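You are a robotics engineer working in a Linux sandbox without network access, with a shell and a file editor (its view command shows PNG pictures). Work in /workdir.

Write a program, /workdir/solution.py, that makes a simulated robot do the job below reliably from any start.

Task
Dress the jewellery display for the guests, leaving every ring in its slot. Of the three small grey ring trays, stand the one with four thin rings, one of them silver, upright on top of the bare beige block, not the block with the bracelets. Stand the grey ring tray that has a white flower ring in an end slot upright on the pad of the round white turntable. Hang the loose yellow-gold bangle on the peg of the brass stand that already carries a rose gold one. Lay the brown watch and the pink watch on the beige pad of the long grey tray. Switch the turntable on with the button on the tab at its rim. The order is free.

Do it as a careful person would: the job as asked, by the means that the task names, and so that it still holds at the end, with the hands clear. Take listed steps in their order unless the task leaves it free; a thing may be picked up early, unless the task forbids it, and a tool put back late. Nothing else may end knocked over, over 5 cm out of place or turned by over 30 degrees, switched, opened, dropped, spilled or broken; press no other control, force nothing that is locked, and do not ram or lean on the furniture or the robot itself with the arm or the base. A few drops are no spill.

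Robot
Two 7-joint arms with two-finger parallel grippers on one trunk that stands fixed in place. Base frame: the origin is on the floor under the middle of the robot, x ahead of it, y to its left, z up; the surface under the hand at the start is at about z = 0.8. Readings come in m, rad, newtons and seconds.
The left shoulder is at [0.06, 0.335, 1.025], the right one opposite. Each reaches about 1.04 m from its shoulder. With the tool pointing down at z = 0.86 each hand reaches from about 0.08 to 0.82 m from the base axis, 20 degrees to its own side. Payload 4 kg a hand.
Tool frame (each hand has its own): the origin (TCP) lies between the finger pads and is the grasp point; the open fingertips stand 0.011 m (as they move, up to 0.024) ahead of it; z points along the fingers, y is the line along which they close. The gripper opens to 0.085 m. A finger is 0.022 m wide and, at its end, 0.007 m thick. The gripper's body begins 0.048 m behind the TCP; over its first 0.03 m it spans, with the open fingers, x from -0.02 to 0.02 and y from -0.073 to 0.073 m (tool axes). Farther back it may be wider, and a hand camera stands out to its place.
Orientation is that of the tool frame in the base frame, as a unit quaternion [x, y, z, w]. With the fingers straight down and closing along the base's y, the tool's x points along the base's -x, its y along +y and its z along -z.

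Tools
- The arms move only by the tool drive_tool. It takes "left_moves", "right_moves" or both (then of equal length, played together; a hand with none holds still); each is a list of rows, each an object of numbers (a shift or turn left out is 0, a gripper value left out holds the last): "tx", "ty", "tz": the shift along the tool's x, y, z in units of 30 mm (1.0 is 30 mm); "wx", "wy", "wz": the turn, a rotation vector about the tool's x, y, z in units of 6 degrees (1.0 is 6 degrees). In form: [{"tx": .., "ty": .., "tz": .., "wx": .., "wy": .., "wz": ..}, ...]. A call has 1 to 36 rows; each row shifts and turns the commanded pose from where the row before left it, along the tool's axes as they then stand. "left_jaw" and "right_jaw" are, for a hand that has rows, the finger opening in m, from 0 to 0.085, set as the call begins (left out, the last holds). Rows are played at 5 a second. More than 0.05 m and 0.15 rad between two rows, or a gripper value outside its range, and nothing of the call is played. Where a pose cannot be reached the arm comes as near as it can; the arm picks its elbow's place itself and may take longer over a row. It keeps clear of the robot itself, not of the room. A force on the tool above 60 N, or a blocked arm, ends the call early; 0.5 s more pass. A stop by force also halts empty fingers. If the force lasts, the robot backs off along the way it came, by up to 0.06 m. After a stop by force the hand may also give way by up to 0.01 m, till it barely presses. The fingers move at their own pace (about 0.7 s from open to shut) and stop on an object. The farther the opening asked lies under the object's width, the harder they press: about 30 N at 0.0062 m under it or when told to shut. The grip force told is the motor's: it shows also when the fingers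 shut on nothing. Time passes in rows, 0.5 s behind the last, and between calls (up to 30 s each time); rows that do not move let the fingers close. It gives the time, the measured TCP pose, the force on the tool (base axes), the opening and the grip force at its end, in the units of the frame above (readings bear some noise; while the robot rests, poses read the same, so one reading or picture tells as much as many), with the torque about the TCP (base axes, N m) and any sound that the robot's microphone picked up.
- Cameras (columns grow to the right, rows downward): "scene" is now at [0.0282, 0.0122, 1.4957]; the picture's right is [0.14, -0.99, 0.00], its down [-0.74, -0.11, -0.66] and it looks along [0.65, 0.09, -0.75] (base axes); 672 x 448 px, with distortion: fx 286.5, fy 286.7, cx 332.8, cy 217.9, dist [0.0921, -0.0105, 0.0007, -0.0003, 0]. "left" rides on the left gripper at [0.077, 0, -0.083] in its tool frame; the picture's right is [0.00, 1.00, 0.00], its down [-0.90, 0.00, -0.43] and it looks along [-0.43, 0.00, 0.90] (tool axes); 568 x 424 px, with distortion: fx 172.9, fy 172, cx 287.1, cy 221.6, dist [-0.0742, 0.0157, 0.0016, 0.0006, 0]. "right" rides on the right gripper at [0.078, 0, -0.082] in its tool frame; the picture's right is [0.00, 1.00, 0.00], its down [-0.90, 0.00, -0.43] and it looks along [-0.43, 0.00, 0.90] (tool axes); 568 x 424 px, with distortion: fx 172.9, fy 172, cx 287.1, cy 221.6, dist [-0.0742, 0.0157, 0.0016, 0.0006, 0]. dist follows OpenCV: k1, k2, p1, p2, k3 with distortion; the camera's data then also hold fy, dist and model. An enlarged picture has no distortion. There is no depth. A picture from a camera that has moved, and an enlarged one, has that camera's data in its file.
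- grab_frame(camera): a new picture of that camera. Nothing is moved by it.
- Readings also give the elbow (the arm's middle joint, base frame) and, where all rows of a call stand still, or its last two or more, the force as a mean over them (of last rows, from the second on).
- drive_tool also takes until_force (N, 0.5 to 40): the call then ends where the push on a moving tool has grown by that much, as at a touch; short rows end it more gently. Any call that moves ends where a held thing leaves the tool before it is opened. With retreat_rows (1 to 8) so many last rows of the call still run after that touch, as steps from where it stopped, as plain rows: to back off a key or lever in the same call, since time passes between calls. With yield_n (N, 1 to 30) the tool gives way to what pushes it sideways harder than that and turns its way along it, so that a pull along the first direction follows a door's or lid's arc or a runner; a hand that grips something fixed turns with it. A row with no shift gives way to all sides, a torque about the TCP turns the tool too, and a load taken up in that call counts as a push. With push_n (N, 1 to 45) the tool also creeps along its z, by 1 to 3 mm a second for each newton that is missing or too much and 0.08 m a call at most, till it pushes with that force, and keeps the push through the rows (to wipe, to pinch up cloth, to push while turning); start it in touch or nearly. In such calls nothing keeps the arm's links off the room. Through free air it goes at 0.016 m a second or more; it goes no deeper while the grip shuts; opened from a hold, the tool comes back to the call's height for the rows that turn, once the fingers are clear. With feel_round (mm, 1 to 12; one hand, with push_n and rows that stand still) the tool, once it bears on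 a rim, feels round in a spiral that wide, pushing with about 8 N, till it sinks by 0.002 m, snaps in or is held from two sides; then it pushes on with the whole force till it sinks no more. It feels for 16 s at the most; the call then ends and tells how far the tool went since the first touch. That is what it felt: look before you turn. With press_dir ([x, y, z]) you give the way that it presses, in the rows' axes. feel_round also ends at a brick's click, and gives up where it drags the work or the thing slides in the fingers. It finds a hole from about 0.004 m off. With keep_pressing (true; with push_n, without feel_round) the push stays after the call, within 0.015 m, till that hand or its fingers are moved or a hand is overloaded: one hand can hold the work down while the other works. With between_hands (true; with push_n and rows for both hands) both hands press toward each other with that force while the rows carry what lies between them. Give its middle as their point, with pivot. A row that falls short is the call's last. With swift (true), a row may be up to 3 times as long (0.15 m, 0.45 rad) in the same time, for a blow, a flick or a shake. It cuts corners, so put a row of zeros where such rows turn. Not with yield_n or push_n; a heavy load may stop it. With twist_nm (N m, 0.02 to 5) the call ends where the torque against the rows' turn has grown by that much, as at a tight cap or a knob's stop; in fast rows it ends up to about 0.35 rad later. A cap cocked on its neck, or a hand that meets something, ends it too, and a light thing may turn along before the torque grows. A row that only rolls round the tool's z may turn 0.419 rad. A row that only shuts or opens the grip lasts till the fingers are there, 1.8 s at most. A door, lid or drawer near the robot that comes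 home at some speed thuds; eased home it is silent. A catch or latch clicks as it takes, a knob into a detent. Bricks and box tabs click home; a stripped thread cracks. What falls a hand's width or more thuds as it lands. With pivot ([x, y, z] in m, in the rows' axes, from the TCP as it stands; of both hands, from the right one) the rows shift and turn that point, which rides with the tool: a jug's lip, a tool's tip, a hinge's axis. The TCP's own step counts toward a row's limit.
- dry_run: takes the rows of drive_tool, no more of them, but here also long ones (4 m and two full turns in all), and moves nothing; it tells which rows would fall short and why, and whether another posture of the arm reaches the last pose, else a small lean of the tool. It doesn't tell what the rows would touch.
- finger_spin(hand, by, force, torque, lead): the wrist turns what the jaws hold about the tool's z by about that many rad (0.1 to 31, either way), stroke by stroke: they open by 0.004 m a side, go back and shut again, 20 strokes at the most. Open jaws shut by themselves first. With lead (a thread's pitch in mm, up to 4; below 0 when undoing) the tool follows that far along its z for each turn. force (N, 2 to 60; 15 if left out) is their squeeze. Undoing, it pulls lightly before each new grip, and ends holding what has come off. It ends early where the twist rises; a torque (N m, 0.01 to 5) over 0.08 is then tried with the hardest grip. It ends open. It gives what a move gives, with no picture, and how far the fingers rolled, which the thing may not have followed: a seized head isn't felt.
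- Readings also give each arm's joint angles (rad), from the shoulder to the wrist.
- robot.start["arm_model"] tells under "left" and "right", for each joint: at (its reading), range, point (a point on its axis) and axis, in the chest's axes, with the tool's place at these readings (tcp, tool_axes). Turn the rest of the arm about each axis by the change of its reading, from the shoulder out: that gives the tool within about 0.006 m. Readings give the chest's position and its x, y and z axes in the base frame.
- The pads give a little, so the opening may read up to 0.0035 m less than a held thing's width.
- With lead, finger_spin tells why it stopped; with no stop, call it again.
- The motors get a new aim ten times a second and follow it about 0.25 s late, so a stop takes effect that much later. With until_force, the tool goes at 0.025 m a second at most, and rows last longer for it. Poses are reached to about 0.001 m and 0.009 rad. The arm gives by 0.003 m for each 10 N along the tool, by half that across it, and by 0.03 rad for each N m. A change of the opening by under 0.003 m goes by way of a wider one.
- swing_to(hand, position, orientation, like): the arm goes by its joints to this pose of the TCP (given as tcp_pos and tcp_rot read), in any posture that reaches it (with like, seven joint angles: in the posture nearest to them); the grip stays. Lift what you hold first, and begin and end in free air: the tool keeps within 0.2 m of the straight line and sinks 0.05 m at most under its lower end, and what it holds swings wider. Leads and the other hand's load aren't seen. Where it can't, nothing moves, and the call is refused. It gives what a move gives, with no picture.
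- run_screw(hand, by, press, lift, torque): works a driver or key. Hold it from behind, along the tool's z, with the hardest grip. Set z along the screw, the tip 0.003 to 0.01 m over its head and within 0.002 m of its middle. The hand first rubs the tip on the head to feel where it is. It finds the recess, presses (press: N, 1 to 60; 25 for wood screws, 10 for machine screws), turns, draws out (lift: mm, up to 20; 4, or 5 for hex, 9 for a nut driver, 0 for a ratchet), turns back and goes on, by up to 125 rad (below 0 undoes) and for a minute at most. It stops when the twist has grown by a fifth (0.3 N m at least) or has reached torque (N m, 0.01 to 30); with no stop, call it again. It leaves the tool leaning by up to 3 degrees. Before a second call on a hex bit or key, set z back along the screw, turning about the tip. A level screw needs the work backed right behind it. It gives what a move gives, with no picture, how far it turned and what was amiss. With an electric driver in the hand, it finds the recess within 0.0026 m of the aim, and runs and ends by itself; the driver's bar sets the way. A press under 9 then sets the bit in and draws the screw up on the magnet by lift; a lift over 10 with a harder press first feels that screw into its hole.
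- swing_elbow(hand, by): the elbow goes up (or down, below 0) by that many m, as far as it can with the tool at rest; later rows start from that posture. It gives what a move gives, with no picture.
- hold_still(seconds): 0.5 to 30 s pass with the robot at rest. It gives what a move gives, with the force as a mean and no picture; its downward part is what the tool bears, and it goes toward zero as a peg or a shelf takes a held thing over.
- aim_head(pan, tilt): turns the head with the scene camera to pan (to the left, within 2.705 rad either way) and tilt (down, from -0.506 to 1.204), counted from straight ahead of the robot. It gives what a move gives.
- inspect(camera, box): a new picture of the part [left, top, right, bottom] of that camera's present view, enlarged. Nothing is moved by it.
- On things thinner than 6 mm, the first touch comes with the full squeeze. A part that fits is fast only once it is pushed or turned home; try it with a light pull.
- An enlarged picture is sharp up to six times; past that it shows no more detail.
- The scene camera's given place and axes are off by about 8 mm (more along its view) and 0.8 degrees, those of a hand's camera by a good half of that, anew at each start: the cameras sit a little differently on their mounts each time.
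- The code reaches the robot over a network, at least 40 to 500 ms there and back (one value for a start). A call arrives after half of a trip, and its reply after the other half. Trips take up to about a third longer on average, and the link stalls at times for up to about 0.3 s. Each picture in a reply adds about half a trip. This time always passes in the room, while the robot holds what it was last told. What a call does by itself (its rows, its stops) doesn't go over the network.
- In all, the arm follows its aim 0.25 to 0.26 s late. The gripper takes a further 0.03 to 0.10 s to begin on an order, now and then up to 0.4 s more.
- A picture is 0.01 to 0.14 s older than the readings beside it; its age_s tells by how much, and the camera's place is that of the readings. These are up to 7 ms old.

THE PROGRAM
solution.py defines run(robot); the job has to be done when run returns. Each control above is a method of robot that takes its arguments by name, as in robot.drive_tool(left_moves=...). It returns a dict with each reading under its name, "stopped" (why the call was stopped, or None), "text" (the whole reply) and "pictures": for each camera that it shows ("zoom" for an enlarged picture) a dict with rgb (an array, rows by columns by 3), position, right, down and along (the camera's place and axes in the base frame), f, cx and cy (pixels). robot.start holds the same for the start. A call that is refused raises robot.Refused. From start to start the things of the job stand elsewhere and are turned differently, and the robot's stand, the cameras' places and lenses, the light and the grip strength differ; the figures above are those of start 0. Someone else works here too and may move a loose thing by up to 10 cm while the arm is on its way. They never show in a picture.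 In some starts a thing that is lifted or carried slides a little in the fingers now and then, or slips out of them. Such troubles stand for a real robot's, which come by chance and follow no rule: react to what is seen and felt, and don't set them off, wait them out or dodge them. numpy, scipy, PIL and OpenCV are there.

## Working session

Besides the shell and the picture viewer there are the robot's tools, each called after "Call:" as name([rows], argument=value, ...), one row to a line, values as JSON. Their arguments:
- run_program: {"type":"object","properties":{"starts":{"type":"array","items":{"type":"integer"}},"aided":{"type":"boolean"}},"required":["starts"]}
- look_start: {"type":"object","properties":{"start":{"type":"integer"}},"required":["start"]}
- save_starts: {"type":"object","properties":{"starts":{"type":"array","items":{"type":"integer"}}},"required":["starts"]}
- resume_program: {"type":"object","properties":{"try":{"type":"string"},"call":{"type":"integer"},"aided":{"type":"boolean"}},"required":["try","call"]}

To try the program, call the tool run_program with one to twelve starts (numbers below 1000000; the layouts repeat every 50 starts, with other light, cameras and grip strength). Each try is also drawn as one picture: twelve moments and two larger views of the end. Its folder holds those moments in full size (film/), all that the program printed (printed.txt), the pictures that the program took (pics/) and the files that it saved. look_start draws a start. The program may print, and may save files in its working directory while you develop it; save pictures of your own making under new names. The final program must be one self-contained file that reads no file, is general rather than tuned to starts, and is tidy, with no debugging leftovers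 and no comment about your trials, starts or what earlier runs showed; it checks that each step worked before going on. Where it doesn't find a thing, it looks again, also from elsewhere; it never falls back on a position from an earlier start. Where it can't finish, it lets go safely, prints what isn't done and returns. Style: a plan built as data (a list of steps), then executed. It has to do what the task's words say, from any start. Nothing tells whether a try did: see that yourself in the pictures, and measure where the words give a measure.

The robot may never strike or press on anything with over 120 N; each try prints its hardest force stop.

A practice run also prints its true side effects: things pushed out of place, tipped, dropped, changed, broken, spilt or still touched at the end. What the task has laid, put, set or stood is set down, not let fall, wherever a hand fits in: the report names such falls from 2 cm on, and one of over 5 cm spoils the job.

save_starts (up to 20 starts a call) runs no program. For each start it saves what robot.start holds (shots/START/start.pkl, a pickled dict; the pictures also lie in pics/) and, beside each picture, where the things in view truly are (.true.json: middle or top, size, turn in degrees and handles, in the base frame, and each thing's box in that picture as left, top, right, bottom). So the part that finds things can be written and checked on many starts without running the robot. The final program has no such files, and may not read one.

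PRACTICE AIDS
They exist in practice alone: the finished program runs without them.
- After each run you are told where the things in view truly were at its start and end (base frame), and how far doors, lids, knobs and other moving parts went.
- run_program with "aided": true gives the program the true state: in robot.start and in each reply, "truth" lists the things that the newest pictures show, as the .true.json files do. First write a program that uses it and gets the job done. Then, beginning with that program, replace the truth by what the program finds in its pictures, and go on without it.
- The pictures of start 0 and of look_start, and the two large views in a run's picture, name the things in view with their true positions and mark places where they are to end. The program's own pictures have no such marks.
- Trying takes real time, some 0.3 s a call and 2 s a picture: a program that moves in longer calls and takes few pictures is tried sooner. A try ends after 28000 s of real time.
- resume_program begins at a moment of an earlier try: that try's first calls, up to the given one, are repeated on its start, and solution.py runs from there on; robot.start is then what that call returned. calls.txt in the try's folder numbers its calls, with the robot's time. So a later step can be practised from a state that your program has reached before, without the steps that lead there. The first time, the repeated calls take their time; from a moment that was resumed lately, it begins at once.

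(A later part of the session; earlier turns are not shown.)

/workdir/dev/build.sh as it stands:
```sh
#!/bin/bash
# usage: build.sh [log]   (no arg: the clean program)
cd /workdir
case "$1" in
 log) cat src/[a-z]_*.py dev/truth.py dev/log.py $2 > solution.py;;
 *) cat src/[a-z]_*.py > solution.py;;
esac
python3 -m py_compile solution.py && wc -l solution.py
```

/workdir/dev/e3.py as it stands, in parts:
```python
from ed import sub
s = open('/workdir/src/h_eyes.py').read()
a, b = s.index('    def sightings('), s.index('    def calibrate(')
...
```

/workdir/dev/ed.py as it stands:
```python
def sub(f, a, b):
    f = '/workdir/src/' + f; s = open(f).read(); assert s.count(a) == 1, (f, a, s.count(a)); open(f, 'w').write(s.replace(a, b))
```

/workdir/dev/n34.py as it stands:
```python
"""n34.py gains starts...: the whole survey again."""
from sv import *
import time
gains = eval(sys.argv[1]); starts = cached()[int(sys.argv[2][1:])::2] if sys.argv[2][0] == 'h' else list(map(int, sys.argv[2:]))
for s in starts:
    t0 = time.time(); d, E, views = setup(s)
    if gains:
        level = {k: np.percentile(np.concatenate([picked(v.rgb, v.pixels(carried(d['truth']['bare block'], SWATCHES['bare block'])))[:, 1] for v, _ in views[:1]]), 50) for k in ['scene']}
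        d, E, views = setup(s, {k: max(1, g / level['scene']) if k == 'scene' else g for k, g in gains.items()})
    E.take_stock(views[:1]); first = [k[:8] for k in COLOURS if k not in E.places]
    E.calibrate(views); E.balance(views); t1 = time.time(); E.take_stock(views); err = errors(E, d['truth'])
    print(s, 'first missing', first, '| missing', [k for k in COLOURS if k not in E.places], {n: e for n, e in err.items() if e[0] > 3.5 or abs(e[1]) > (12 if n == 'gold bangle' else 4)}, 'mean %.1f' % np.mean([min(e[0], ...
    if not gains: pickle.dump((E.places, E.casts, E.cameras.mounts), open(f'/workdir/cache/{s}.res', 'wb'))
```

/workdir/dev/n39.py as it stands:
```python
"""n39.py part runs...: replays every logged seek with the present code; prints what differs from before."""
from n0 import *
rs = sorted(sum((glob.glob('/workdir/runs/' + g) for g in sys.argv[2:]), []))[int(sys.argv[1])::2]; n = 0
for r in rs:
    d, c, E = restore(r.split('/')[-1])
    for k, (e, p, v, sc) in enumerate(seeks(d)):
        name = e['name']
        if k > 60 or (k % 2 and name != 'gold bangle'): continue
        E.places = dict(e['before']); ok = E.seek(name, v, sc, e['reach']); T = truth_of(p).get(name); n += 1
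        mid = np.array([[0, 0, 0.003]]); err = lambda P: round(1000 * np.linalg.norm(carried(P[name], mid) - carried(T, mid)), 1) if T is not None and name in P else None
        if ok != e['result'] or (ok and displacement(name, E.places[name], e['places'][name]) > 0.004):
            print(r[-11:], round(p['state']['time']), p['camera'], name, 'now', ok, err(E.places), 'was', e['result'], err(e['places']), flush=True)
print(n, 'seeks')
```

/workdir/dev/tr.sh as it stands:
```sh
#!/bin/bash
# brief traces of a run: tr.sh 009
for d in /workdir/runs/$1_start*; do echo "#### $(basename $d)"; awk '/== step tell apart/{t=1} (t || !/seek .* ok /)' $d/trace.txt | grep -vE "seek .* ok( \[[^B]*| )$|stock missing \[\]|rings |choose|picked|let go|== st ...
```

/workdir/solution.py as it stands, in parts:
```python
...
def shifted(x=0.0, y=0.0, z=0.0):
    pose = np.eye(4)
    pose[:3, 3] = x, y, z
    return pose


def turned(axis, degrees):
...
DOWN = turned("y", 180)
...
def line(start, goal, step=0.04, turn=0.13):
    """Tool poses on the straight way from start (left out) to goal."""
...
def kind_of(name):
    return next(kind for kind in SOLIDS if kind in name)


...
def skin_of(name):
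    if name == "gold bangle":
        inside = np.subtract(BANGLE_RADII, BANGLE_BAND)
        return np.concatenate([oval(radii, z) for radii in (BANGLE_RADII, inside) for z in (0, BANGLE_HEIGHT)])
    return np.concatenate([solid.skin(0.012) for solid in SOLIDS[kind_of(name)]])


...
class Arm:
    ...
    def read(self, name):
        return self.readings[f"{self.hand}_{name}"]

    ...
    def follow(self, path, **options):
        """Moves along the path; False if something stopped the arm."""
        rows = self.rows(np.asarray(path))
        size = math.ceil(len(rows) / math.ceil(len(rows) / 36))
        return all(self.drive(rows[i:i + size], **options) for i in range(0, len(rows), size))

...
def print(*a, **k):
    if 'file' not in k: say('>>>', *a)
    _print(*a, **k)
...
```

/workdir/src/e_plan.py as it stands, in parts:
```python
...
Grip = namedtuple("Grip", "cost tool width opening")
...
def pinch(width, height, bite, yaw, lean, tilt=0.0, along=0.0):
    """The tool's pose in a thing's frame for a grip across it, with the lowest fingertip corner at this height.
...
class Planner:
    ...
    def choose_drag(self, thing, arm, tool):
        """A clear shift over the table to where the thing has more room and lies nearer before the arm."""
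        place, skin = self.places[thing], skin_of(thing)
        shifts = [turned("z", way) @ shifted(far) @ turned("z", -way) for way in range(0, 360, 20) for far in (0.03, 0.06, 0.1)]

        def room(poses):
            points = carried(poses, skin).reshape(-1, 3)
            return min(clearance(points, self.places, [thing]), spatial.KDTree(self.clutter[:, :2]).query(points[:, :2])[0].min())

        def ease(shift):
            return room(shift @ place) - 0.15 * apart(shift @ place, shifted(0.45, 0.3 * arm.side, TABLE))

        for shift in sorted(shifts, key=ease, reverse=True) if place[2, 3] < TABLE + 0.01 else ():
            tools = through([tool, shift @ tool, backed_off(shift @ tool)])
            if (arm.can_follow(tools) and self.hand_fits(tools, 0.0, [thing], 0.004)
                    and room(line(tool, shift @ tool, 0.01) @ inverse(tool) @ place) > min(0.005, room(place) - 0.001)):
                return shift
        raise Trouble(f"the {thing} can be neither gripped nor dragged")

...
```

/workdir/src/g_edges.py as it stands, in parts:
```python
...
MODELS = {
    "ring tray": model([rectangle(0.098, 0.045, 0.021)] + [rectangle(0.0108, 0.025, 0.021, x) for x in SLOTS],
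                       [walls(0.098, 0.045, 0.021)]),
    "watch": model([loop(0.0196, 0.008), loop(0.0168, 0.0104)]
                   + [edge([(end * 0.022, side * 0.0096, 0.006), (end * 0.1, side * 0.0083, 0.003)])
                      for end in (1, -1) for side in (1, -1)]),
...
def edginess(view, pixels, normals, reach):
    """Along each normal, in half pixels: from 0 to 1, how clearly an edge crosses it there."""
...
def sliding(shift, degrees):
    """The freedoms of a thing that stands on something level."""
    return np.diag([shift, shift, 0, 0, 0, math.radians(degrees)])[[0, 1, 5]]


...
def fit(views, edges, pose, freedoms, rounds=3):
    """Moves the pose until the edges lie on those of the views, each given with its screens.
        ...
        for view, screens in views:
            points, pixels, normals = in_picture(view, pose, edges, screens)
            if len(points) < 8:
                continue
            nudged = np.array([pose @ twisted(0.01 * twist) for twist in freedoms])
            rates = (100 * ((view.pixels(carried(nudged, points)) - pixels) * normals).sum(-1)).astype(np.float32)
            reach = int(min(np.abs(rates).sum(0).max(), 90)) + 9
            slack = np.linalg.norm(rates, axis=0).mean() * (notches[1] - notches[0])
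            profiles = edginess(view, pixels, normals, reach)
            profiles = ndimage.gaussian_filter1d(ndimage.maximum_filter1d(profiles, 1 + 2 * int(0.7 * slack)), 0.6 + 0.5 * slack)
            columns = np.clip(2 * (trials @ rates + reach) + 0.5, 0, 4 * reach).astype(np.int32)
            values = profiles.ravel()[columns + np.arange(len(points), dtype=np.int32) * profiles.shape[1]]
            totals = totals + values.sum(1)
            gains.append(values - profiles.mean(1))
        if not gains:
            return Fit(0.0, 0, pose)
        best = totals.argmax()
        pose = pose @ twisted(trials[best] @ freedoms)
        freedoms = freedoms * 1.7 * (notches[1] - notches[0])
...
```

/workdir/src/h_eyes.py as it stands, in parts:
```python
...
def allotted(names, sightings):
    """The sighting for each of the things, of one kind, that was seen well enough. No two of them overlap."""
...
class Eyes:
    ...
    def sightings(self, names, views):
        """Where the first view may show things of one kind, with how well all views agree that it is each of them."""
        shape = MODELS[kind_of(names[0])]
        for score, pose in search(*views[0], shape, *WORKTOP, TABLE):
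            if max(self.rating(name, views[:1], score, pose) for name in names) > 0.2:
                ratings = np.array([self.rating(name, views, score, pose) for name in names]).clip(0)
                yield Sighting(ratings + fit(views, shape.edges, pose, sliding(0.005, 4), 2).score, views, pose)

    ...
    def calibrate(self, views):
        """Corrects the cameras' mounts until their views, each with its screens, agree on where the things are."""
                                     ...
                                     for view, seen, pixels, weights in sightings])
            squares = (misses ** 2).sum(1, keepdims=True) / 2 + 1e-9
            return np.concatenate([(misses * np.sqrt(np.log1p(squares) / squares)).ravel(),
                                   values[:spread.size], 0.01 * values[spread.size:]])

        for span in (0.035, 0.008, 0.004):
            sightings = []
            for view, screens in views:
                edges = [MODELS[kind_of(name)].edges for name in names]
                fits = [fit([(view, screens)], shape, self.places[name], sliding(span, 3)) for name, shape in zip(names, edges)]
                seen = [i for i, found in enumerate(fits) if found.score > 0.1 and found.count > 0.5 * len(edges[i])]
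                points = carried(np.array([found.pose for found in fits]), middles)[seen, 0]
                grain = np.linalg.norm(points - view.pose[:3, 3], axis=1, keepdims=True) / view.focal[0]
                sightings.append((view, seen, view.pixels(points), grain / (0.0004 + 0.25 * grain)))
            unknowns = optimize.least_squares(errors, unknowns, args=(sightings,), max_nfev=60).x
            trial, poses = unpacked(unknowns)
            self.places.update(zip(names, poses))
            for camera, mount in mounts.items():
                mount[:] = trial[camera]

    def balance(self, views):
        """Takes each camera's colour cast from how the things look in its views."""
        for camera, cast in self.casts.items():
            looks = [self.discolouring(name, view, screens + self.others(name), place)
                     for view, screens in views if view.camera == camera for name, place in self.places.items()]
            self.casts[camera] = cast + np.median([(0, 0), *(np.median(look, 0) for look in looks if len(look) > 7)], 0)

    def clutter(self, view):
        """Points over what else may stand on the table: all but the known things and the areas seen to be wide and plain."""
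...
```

```bash
cd /workdir; for s in 64 121; do echo "### $s"; grep -n -B7 -A9 "slipped" runs/032_start$s/trace.txt | cut -c1-150; done; dev/tr.sh 032 | grep -E "####|MISS|BIG|stock|no route|named|^t\[|spin" | cut -c1-140 | tr '\n' '|' | sed 's/####/\n####/g'
```

```text
### 64
55- 277.5 seek gold bangle right pic 47 ok [-0.9 -1.6  0.5] -1
56- 281.3 stop call 144 right 1.5 [0.3179, -0.4928, 0.8219] [-0.7, 0.7, -0.5] 0.0592 stopped in row 6 (right hand): the force on the tool changed by a
57- 285.7 squeezed 54.1/55 f32 fz3.1 low 0.2
58- 287.1 picked 0.0541 call 149
59- 287.1 choose gold bangle right g2 w0 lean 40/50
60- 296.3 stop call 152 right None [0.5771, -0.3388, 0.9737] [0.0, 0.7, 1.3] 0.0466 stopped in row 4 (right hand): the held thing left the tool; the c
61- 300.1 let go call 154
62: 300.1 >>> Trouble with 'hang the gold bangle': the gold bangle has slipped out of the fingers.
63- 307.3 TRUTH moved gold bangle [ 0.321 -0.486  0.803] [ 0.701 -0.327  0.804]
64- 307.3 seek brass stand scene pic 48 ok [-1.3 -0.6 -0.5] 2
65- 307.3 seek gold bangle scene pic 49 ok [-3.  -0.2 -0.5] 3
66- 307.3 choose gold bangle right g2 w0 lean 40/50
67- 320.7 seek gold bangle right pic 50 ok [-1.6  0.8 -0.5] 1
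68- 320.7 seek gold bangle right pic 51 ok [-2.3  0.8 -0.5] -0
69- 324.6 seek gold bangle right pic 52 ok [-1.6  1.  -0.5] 1
70- 324.6 seek gold bangle right pic 53 ok [-2.   1.  -0.5] -1
71- 331.0 seek gold bangle right pic 54 ok [-2.2  1.1 -0.5] -1
### 121
65- 325.0 squeezed 54.5/55 f20 fz3.3 low -0.0
66- 326.4 picked 0.0545 call 165
67- 326.4 choose gold bangle right g2 w0 lean 40/50
68- 341.9 seek brass stand right pic 52 ok [-0.3  0.4  0.5] -0
69- 341.9 choose gold bangle right g2 w0 lean 40/50
70- 350.9 stop call 174 right 3.0 [0.5012, -0.3843, 0.9612] [-0.4, -1.0, 1.1] 0.0467 stopped in row 6 (right hand): the held thing left the tool; the 
71- 355.0 let go call 176
72: 355.0 >>> Trouble with 'hang the gold bangle': the gold bangle has slipped out of the fingers.
73- 362.1 seek brass stand scene pic 53 ok [-0.3  1.1  0.5] 2
74- 362.1 seek gold bangle scene pic 54 ok [-1.7 -0.2 -0.3] 5
75- 362.1 == step hang gold bangle True call 181 real 727
76- 362.1 seek bare block scene pic 55 ok [-0.3  0.6  0.5] -0
77- 362.1 seek thin ring tray scene pic 56 ok [-0.9 -1.3 -0. ] 0
78- 362.1 choose thin ring tray left g2 w0 lean 0/0
79- 376.4 seek thin ring tray left pic 57 ok [-0.4  0.1 -0. ] 1
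80- 380.4 seek thin ring tray left pic 58 ok [-0.4  0.  -0. ] 1
81- 387.9 seek thin ring tray left pic 59 ok [-0.3  0.1 -0. ] 0

#### 032_start105| 114.1 named [1, 3, 1]| 469.1 spin 1.53| 488.7 spin 66.13|t[0.03 0.12 1.  ]f[ 0.8  -0.43  1.  ]t[ 0.04 -0.63  1.  ]t[0.08 0.17 1.  ]f[ 1.24 -0.12  1.  ]t[ 0.13 -0.7   1.  ]|
#### 032_start121| 145.7 named [1, 1, 1]| 225.9 seek pink watch left pic 37 ok [-1.2 -8.8  0.5] -0 BIG| 518.1 spin 2.28| 538.2 spin 67.77|t[ 0.09 -0.01  1.  ]f[ 0.1  -0.76  1.  ]t[ 1.55 -0.56  1.  ]t[0.25 0.08 1.  ]f[ 0.26 -0.55  1.  ]t[ 1.69 -0.58  1.  ]|
#### 032_start122| 129.2 named [2, 2, 1]| 509.7 spin 2.04| 530.4 spin 60.13|t[ 1.6  -0.31  1.  ]f[-0.09  0.77  1.  ]t[ 0.1  -0.55  1.  ]t[ 1.56 -0.94  0.24]f[0.18 0.74 0.86]t[ 0.22 -0.73  1.  ]|
#### 032_start126| 118.1 named [1, 2, 1]| 337.2 seek gold bangle scene pic 49 ok [-6.8  2.   5.1] 27 BIG| 477.2 seek gold bangle scene pic 69 ok [-7.8  1.9  5.8] 52 BIG| 502.9 spin 1.79| 523.5 spin 86.76|t[-0.1  0.2  1. ]f[ 0.91 -0.7   1.  ]t[ 0.07 -0.9   1.  ]t[0.46 0.29 1.  ]f[ 0.78 -0.39  1.  ]t[ 0.1  -0.74  1.  ]|
#### 032_start165| 135.9 named [1, 1, 0]| 184.7 seek long tray left pic 32 ok [ 0.9 -7.1 -0.5] -0 BIG| 466.2 seek gold bangle scene pic 69 ok [-3.2  5.9  5.8] 37 BIG| 486.3 spin 1.85| 505.7 spin 33.45|t[0.01 0.26 1.  ]f[ 0.02 -0.81  1.  ]t[ 1.08 -0.64  1.  ]t[0.12 0.74 1.  ]f[ 0.29 -0.73  1.  ]t[ 1.58 -0.49  1.  ]|
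#### 032_start168| 132.1 named [2, 1, 1]| 360.2 seek gold bangle scene pic 49 ok [-4.6  5.6  6.4] 27 BIG| 527.5 spin 1.70| 548.2 spin 99.46|t[ 0.96 -0.84  0.17]f[ 0.24 -0.05  0.24]t[ 0.17 -1.25  0.17]t[ 1.17 -0.5   1.  ]f[0.22 0.29 1.  ]t[ 0.19 -0.73  1.  ]|
#### 032_start59| 127.5 named [2, 2, 2]| 513.7 seek gold bangle scene pic 69 ok [ 4.3 -2.7 -3.4] -83 BIG| 543.4 spin 1.81| 566.7 spin 65.80|t[ 0.03 -1.41  0.02]f[ 0.09 -0.76  0.02]t[ 0.13 -1.41  0.02]t[ 1.15 -0.56  1.  ]f[ 0.14 -0.23  1.  ]t[ 0.33 -0.79  1.  ]|
#### 032_start64| 123.9 named [1, 0, 2]| 532.5 spin 2.10| 553.0 spin 74.63|t[ 0.02 -2.35  0.02]f[-0.03 -1.57  0.02]t[ 0.06 -2.3   0.02]t[1.38 0.03 1.  ]f[0.29 0.47 1.  ]t[ 0.32 -0.28  1.  ]|
```

```bash
cd /workdir; dev/build.sh; python3 -m pyflakes solution.py 2>&1 | head; python3 - <<'EOF'
import ast, re, collections
src = open('/workdir/solution.py').read(); tree = ast.parse(src)
defs = [n.name for n in ast.walk(tree) if isinstance(n, (ast.FunctionDef, ast.ClassDef))] + [t.id for n in tree.body if isinstance(n, ast.Assign) for tt in n.targets for t in ast.walk(tt) if isinstance(t, ast.Name)]
words = collections.Counter(re.findall(r'\w+', src))
print('unused', [d for d in defs if words[d] < 2]); print('longest', max(map(len, src.splitlines())), sum(len(l) > 130 for l in src.splitlines()))
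EOF
sed -n 28,140p src/h_eyes.py
```

```text
1724 solution.py
python3.13: No module named pyflakes
unused []
longest 134 4
    "bracelet block": oval((0.04, 0.04), 0.052),
    "plinth": oval((0.058, 0.04), 0.015),
}
USUAL_CAST = np.array([0.17, 0.08])
WORKTOP = ((0.15, -0.66), (1.01, 0.62))
PORTABLE = ("watch", "gold bangle", "ring tray")


def allotted(names, sightings):
    """The sighting for each of the things, of one kind, that was seen well enough. No two of them overlap."""
    kept = []
    for one in sorted(sightings, key=lambda one: -one.ratings.max()):
        if not any(overlap(MODELS[kind_of(names[0])], one.pose, other.pose) for other in kept):
            kept.append(one)
    ratings = np.reshape([one.ratings for one in kept], (-1, len(names)))
    gains = (ratings + [0.2 * (name in GREY_TRAYS) for name in names]) * (ratings > 0.5)
    return {names[column]: kept[row] for row, column in zip(*optimize.linear_sum_assignment(-gains)) if gains[row, column]}


class Eyes:
    """Finds the things in the pictures and keeps their places."""

    def __init__(self, cameras, places):
        self.cameras, self.places = cameras, places
        self.casts = dict.fromkeys(cameras.mounts, USUAL_CAST)

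    def others(self, name):
        return [(place, SOLIDS[kind_of(other)]) for other, place in self.places.items() if other != name]

    def discolouring(self, name, view, screens, pose):
        """For the points of the thing that the view shows: by how much they are warmer and more tinted than its colour.

        What is washed out may in truth be brighter, and is given the benefit of that doubt.
        """
        points = carried(pose, SWATCHES[kind_of(name)])
        warmth, tint = COLOURS[name][:2] + self.casts[view.camera]
        errors, glare = view.sample(points)[:, 1:] - ((tint + warmth) / 2, (tint - warmth) / 2), view.glare(points)
        errors = errors.clip(np.where(glare[:, [0, 2]], 0, -np.inf), np.where(glare[:, [1]], 0, np.inf))
        return errors[view.covers(view.pixels(points)) & unhidden(view.pose[:3, 3], points, screens)] @ [[1, 1], [-1, 1]]

    def miscolours(self, name, views, pose):
        """For each view that shows the thing: how far its points are from its colour, in spreads."""
        errors = (self.discolouring(name, *view, pose) for view in views)
        return [np.hypot(*(each / (2.2, 1)).T) / COLOURS[name].spread for each in errors if len(each) > 3] or [np.ones(1)]

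    def miscolour(self, name, views, pose):
        return np.mean([np.median(each) for each in self.miscolours(name, views, pose)])

    def rating(self, name, views, score, pose):
        """How likely a match in the first view is this thing. It cannot lie within another, and the bangle is hollow."""
        (view, screens), outline = views[0], MODELS[kind_of(name)].outline
        share = len(in_picture(view, pose, outline, screens)[0]) / len(outline)
        core = carried(pose, skin_of(name) * (0.9, 0.8, 0.6) + (0, 0, 0.003))
        if share < 0.25 or clearance(core, self.places, [name]) < -0.002:
            return 0.0
        doubt = 0.04 * self.miscolour(name, views, pose) ** 2 + 3 * max(0.0, np.hypot(*pose[:2, 3]) - 0.98)
        if name == "gold bangle":
            within, around = (view.sample(carried(pose, oval(np.add(BANGLE_RADII, step), 0))) for step in (-0.0155, 0.0135))
            doubt += 1.5 * max(0.0, np.median(np.linalg.norm(within - around, axis=1)) - 0.18)
        return score / max(share, 0.45) ** 0.7 - doubt

    def refined(self, name, views, pose):
        """Fits all of a thing's edges. A round thing's yaw is sought all round, and stays as it was in doubt."""
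        shape, known = MODELS[kind_of(name)], self.places.get(name)
        views = [(view, screens + self.others(name)) for view, screens in views]
        starts = [(0.0, pose @ turned("z", turn)) for turn in shape.turns]
        if len(starts) > 1 and known is not None and apart(pose, known) < 0.01:
            starts.append((0.03, pose @ turned("z", heading(known) - heading(pose))))

        def merit(bonus, start):
            found = fit(views, shape.edges, start, sliding(0.004, 8), 1)
            off = np.minimum(self.miscolours(name, views, found.pose)[0], 2).mean()
            return found._replace(score=bonus + found.score * found.count / len(shape.edges) / len(views) - 0.15 * off)

        best = max(itertools.starmap(merit, starts), key=lambda found: found.score)
        return fit(views[:1], shape.edges, pose @ turned("z", heading(best.pose) - heading(pose)), sliding(0.004, 5))

    def sightings(self, names, views):
        """Where the first view may show things of one kind, with how well all views agree that it is each of them."""
        shape = MODELS[kind_of(names[0])]
        for score, pose in search(*views[0], shape, *WORKTOP, TABLE):
            if max(self.rating(name, views[:1], score, pose) for name in names) > 0.2:
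                ratings = np.array([self.rating(name, views, score, pose) for name in names]).clip(0)
                yield Sighting(ratings + fit(views, shape.edges, pose, sliding(0.005, 4), 2).score, views, pose)

    def take_stock(self, views):
        """Finds every thing anew in the first view or, in doubt, in all. The grey trays are not yet told apart."""
        self.places.clear()
        for _, names in itertools.groupby(COLOURS, kind_of):
            names = list(names)
            found = allotted(names, self.sightings(names, views))
            if sum(one.ratings[names.index(name)] > 0.62 for name, one in found.items()) < len(names):
                found = allotted(names, (one for i in range(len(views)) for one in self.sightings(names, views[i:] + views[:i])))
            for name, one in found.items():
                self.places[name] = self.refined(name, one.views, one.pose).pose

    def calibrate(self, views):
        """Corrects the cameras' mounts until their views, each with its screens, agree on where the things are."""
        mounts, names = self.cameras.mounts, [name for name in self.places if name != "gold bangle"]
        spread = np.array([[0.008, 0.008, 0.014] + [0.013] * 3 if camera == "scene" else
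                           [0.004, 0.004, 0.007] + [0.008] * 3 for camera in mounts])
        first = np.array([self.places[name] for name in names])
        middles = np.array([[[0, 0, MODELS[kind_of(name)].outline[:, 2].mean()]] for name in names])
        unknowns = np.zeros(spread.size + 2 * len(names))

        def unpacked(values):
            poses = first.copy()
            poses[:, :2, 3] += 0.01 * values[spread.size:].reshape(-1, 2)
            return dict(zip(mounts, map(twisted, values[:spread.size].reshape(-1, 6) * spread))), poses

        def errors(values, sightings):
            trial, poses = unpacked(values)
            points = carried(poses, middles)[:, 0]
```

```bash
cd /workdir; awk 'length > 127 {print FILENAME": "FNR": "$0}' src/*.py
```

```text
src/e_plan.py: 43:     return [Grip(abs(lean) + 20 * abs(math.cos(math.radians(yaw))), pinch(0.0, height + 0.001, 0.0004, yaw, lean, along=along), 0, 0)
src/e_plan.py: 288:         shifts = [turned("z", way) @ shifted(far) @ turned("z", -way) for way in range(0, 360, 20) for far in (0.03, 0.06, 0.1)]
src/e_plan.py: 292:             return min(clearance(points, self.places, [thing]), spatial.KDTree(self.clutter[:, :2]).query(points[:, :2])[0].min())
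src/f_view.py: 79:         total = total + share * cv2.warpAffine(picture["rgb"], warp, size, flags=cv2.INTER_CUBIC, borderMode=cv2.BORDER_REPLICATE)
src/g_edges.py: 59:                             + [edge([(-0.048, y, 0.053), (0.048, y, 0.053)], radius=0.0016, spacing=0.008) for y in (0.019, -0.019)],
src/g_edges.py: 134:             profiles = ndimage.gaussian_filter1d(ndimage.maximum_filter1d(profiles, 1 + 2 * int(0.7 * slack)), 0.6 + 0.5 * slack)
src/g_edges.py: 182:         cells = np.rint((shape.outline[:, :2] @ turn.T + ways @ [[0, 1], [-1, 0]] * shape.outline[:, 9:10]) / step).astype(int) + size
src/h_eyes.py: 120:                 found = allotted(names, (one for i in range(len(views)) for one in self.sightings(names, views[i:] + views[:i])))
src/h_eyes.py: 151:                 fits = [fit([(view, screens)], shape, self.places[name], sliding(span, 3)) for name, shape in zip(names, edges)]
src/k_job.py: 101:                 arm.follow(line(arm.tool, shifted(x, y * arm.side, 1.07) @ turned("z", yaw * arm.side) @ DOWN @ turned("y", lean)))
```

```bash
cd /workdir/dev; cat > e5.py <<'EOF'
from ed import sub
sub('e_plan.py', '''    return [Grip(abs(lean) + 20 * abs(math.cos(math.radians(yaw))), pinch(0.0, height + 0.001, 0.0004, yaw, lean, along=along), 0, 0)
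''', '''    return [Grip(abs(lean) + 20 * abs(math.cos(math.radians(yaw))),
                 pinch(0.0, height + 0.001, 0.0004, yaw, lean, along=along), 0, 0)
''')
sub('e_plan.py', '''        place, skin = self.places[thing], skin_of(thing)
        shifts = [turned("z", way) @ shifted(far) @ turned("z", -way) for way in range(0, 360, 20) for far in (0.03, 0.06, 0.1)]
''', '''        place, skin, clutter = self.places[thing], skin_of(thing), spatial.KDTree(self.clutter[:, :2])
        shifts = [turned("z", way) @ shifted(far) @ turned("z", -way)
                  for way in range(0, 360, 20) for far in (0.03, 0.06, 0.1)]
''')
sub('e_plan.py', 'spatial.KDTree(self.clutter[:, :2]).query(points', 'clutter.query(points')
sub('f_view.py', '''        total = total + share * cv2.warpAffine(picture["rgb"], warp, size, flags=cv2.INTER_CUBIC, borderMode=cv2.BORDER_REPLICATE)
        weight = weight + share
''', '''        piece = cv2.warpAffine(picture["rgb"], warp, size, flags=cv2.INTER_CUBIC, borderMode=cv2.BORDER_REPLICATE)
        total, weight = total + share * piece, weight + share
''')
sub('g_edges.py', '''radius=0.0016, spacing=0.008) for y in (0.019, -0.019)],''', '''radius=0.0016, spacing=0.008)
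                               for y in (0.019, -0.019)],''')
sub('g_edges.py', '''            profiles = edginess(view, pixels, normals, reach)
            profiles = ndimage.gaussian_filter1d(ndimage.maximum_filter1d(profiles, 1 + 2 * int(0.7 * slack)), 0.6 + 0.5 * slack)
''', '''            profiles = ndimage.maximum_filter1d(edginess(view, pixels, normals, reach), 1 + 2 * int(0.7 * slack))
            profiles = ndimage.gaussian_filter1d(profiles, 0.6 + 0.5 * slack)
''')
sub('g_edges.py', '''        cells = np.rint((shape.outline[:, :2] @ turn.T + ways @ [[0, 1], [-1, 0]] * shape.outline[:, 9:10]) / step).astype(int) + size
''', '''        points = shape.outline[:, :2] @ turn.T + ways @ [[0, 1], [-1, 0]] * shape.outline[:, 9:10]
        cells = np.rint(points / step).astype(int) + size
''')
sub('h_eyes.py', '''                found = allotted(names, (one for i in range(len(views)) for one in self.sightings(names, views[i:] + views[:i])))
''', '''                rotas = [views[i:] + views[:i] for i in range(len(views))]
                found = allotted(names, (one for rota in rotas for one in self.sightings(names, rota)))
''')
sub('h_eyes.py', '''                edges = [MODELS[kind_of(name)].edges for name in names]
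                fits = [fit([(view, screens)], shape, self.places[name], sliding(span, 3)) for name, shape in zip(names, edges)]
''', '''                fits = [fit([(view, screens)], each, self.places[name], sliding(span, 3)) for name, each in zip(names, edges)]
''')
sub('h_eyes.py', '''        first = np.array([self.places[name] for name in names])
''', '''        first = np.array([self.places[name] for name in names])
        edges = [MODELS[kind_of(name)].edges for name in names]
''')
s = open('/workdir/src/h_eyes.py').read()
a, b = s.index('    def calibrate('), s.index('    def balance(')
open('/workdir/src/h_eyes.py', 'w').write(s[:a] + s[a:b].replace('sightings', 'marks') + s[b:])
sub('k_job.py', '''                arm.follow(line(arm.tool, shifted(x, y * arm.side, 1.07) @ turned("z", yaw * arm.side) @ DOWN @ turned("y", lean)))
''', '''                goal = shifted(x, y * arm.side, 1.07) @ turned("z", yaw * arm.side) @ DOWN @ turned("y", lean)
                arm.follow(line(arm.tool, goal))
''')
EOF
python3 e5.py; export OMP_NUM_THREADS=1 OPENBLAS_NUM_THREADS=1; python3 n34.py {} 64 & timeout 200 python3 n39.py 0 025_start21; wait; cd ..; dev/build.sh; cp solution.py old/clean_v2.py
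```

```text
32 seeks
64 first missing [] | missing [] {} mean 1.3 t 28 37
1730 solution.py
```

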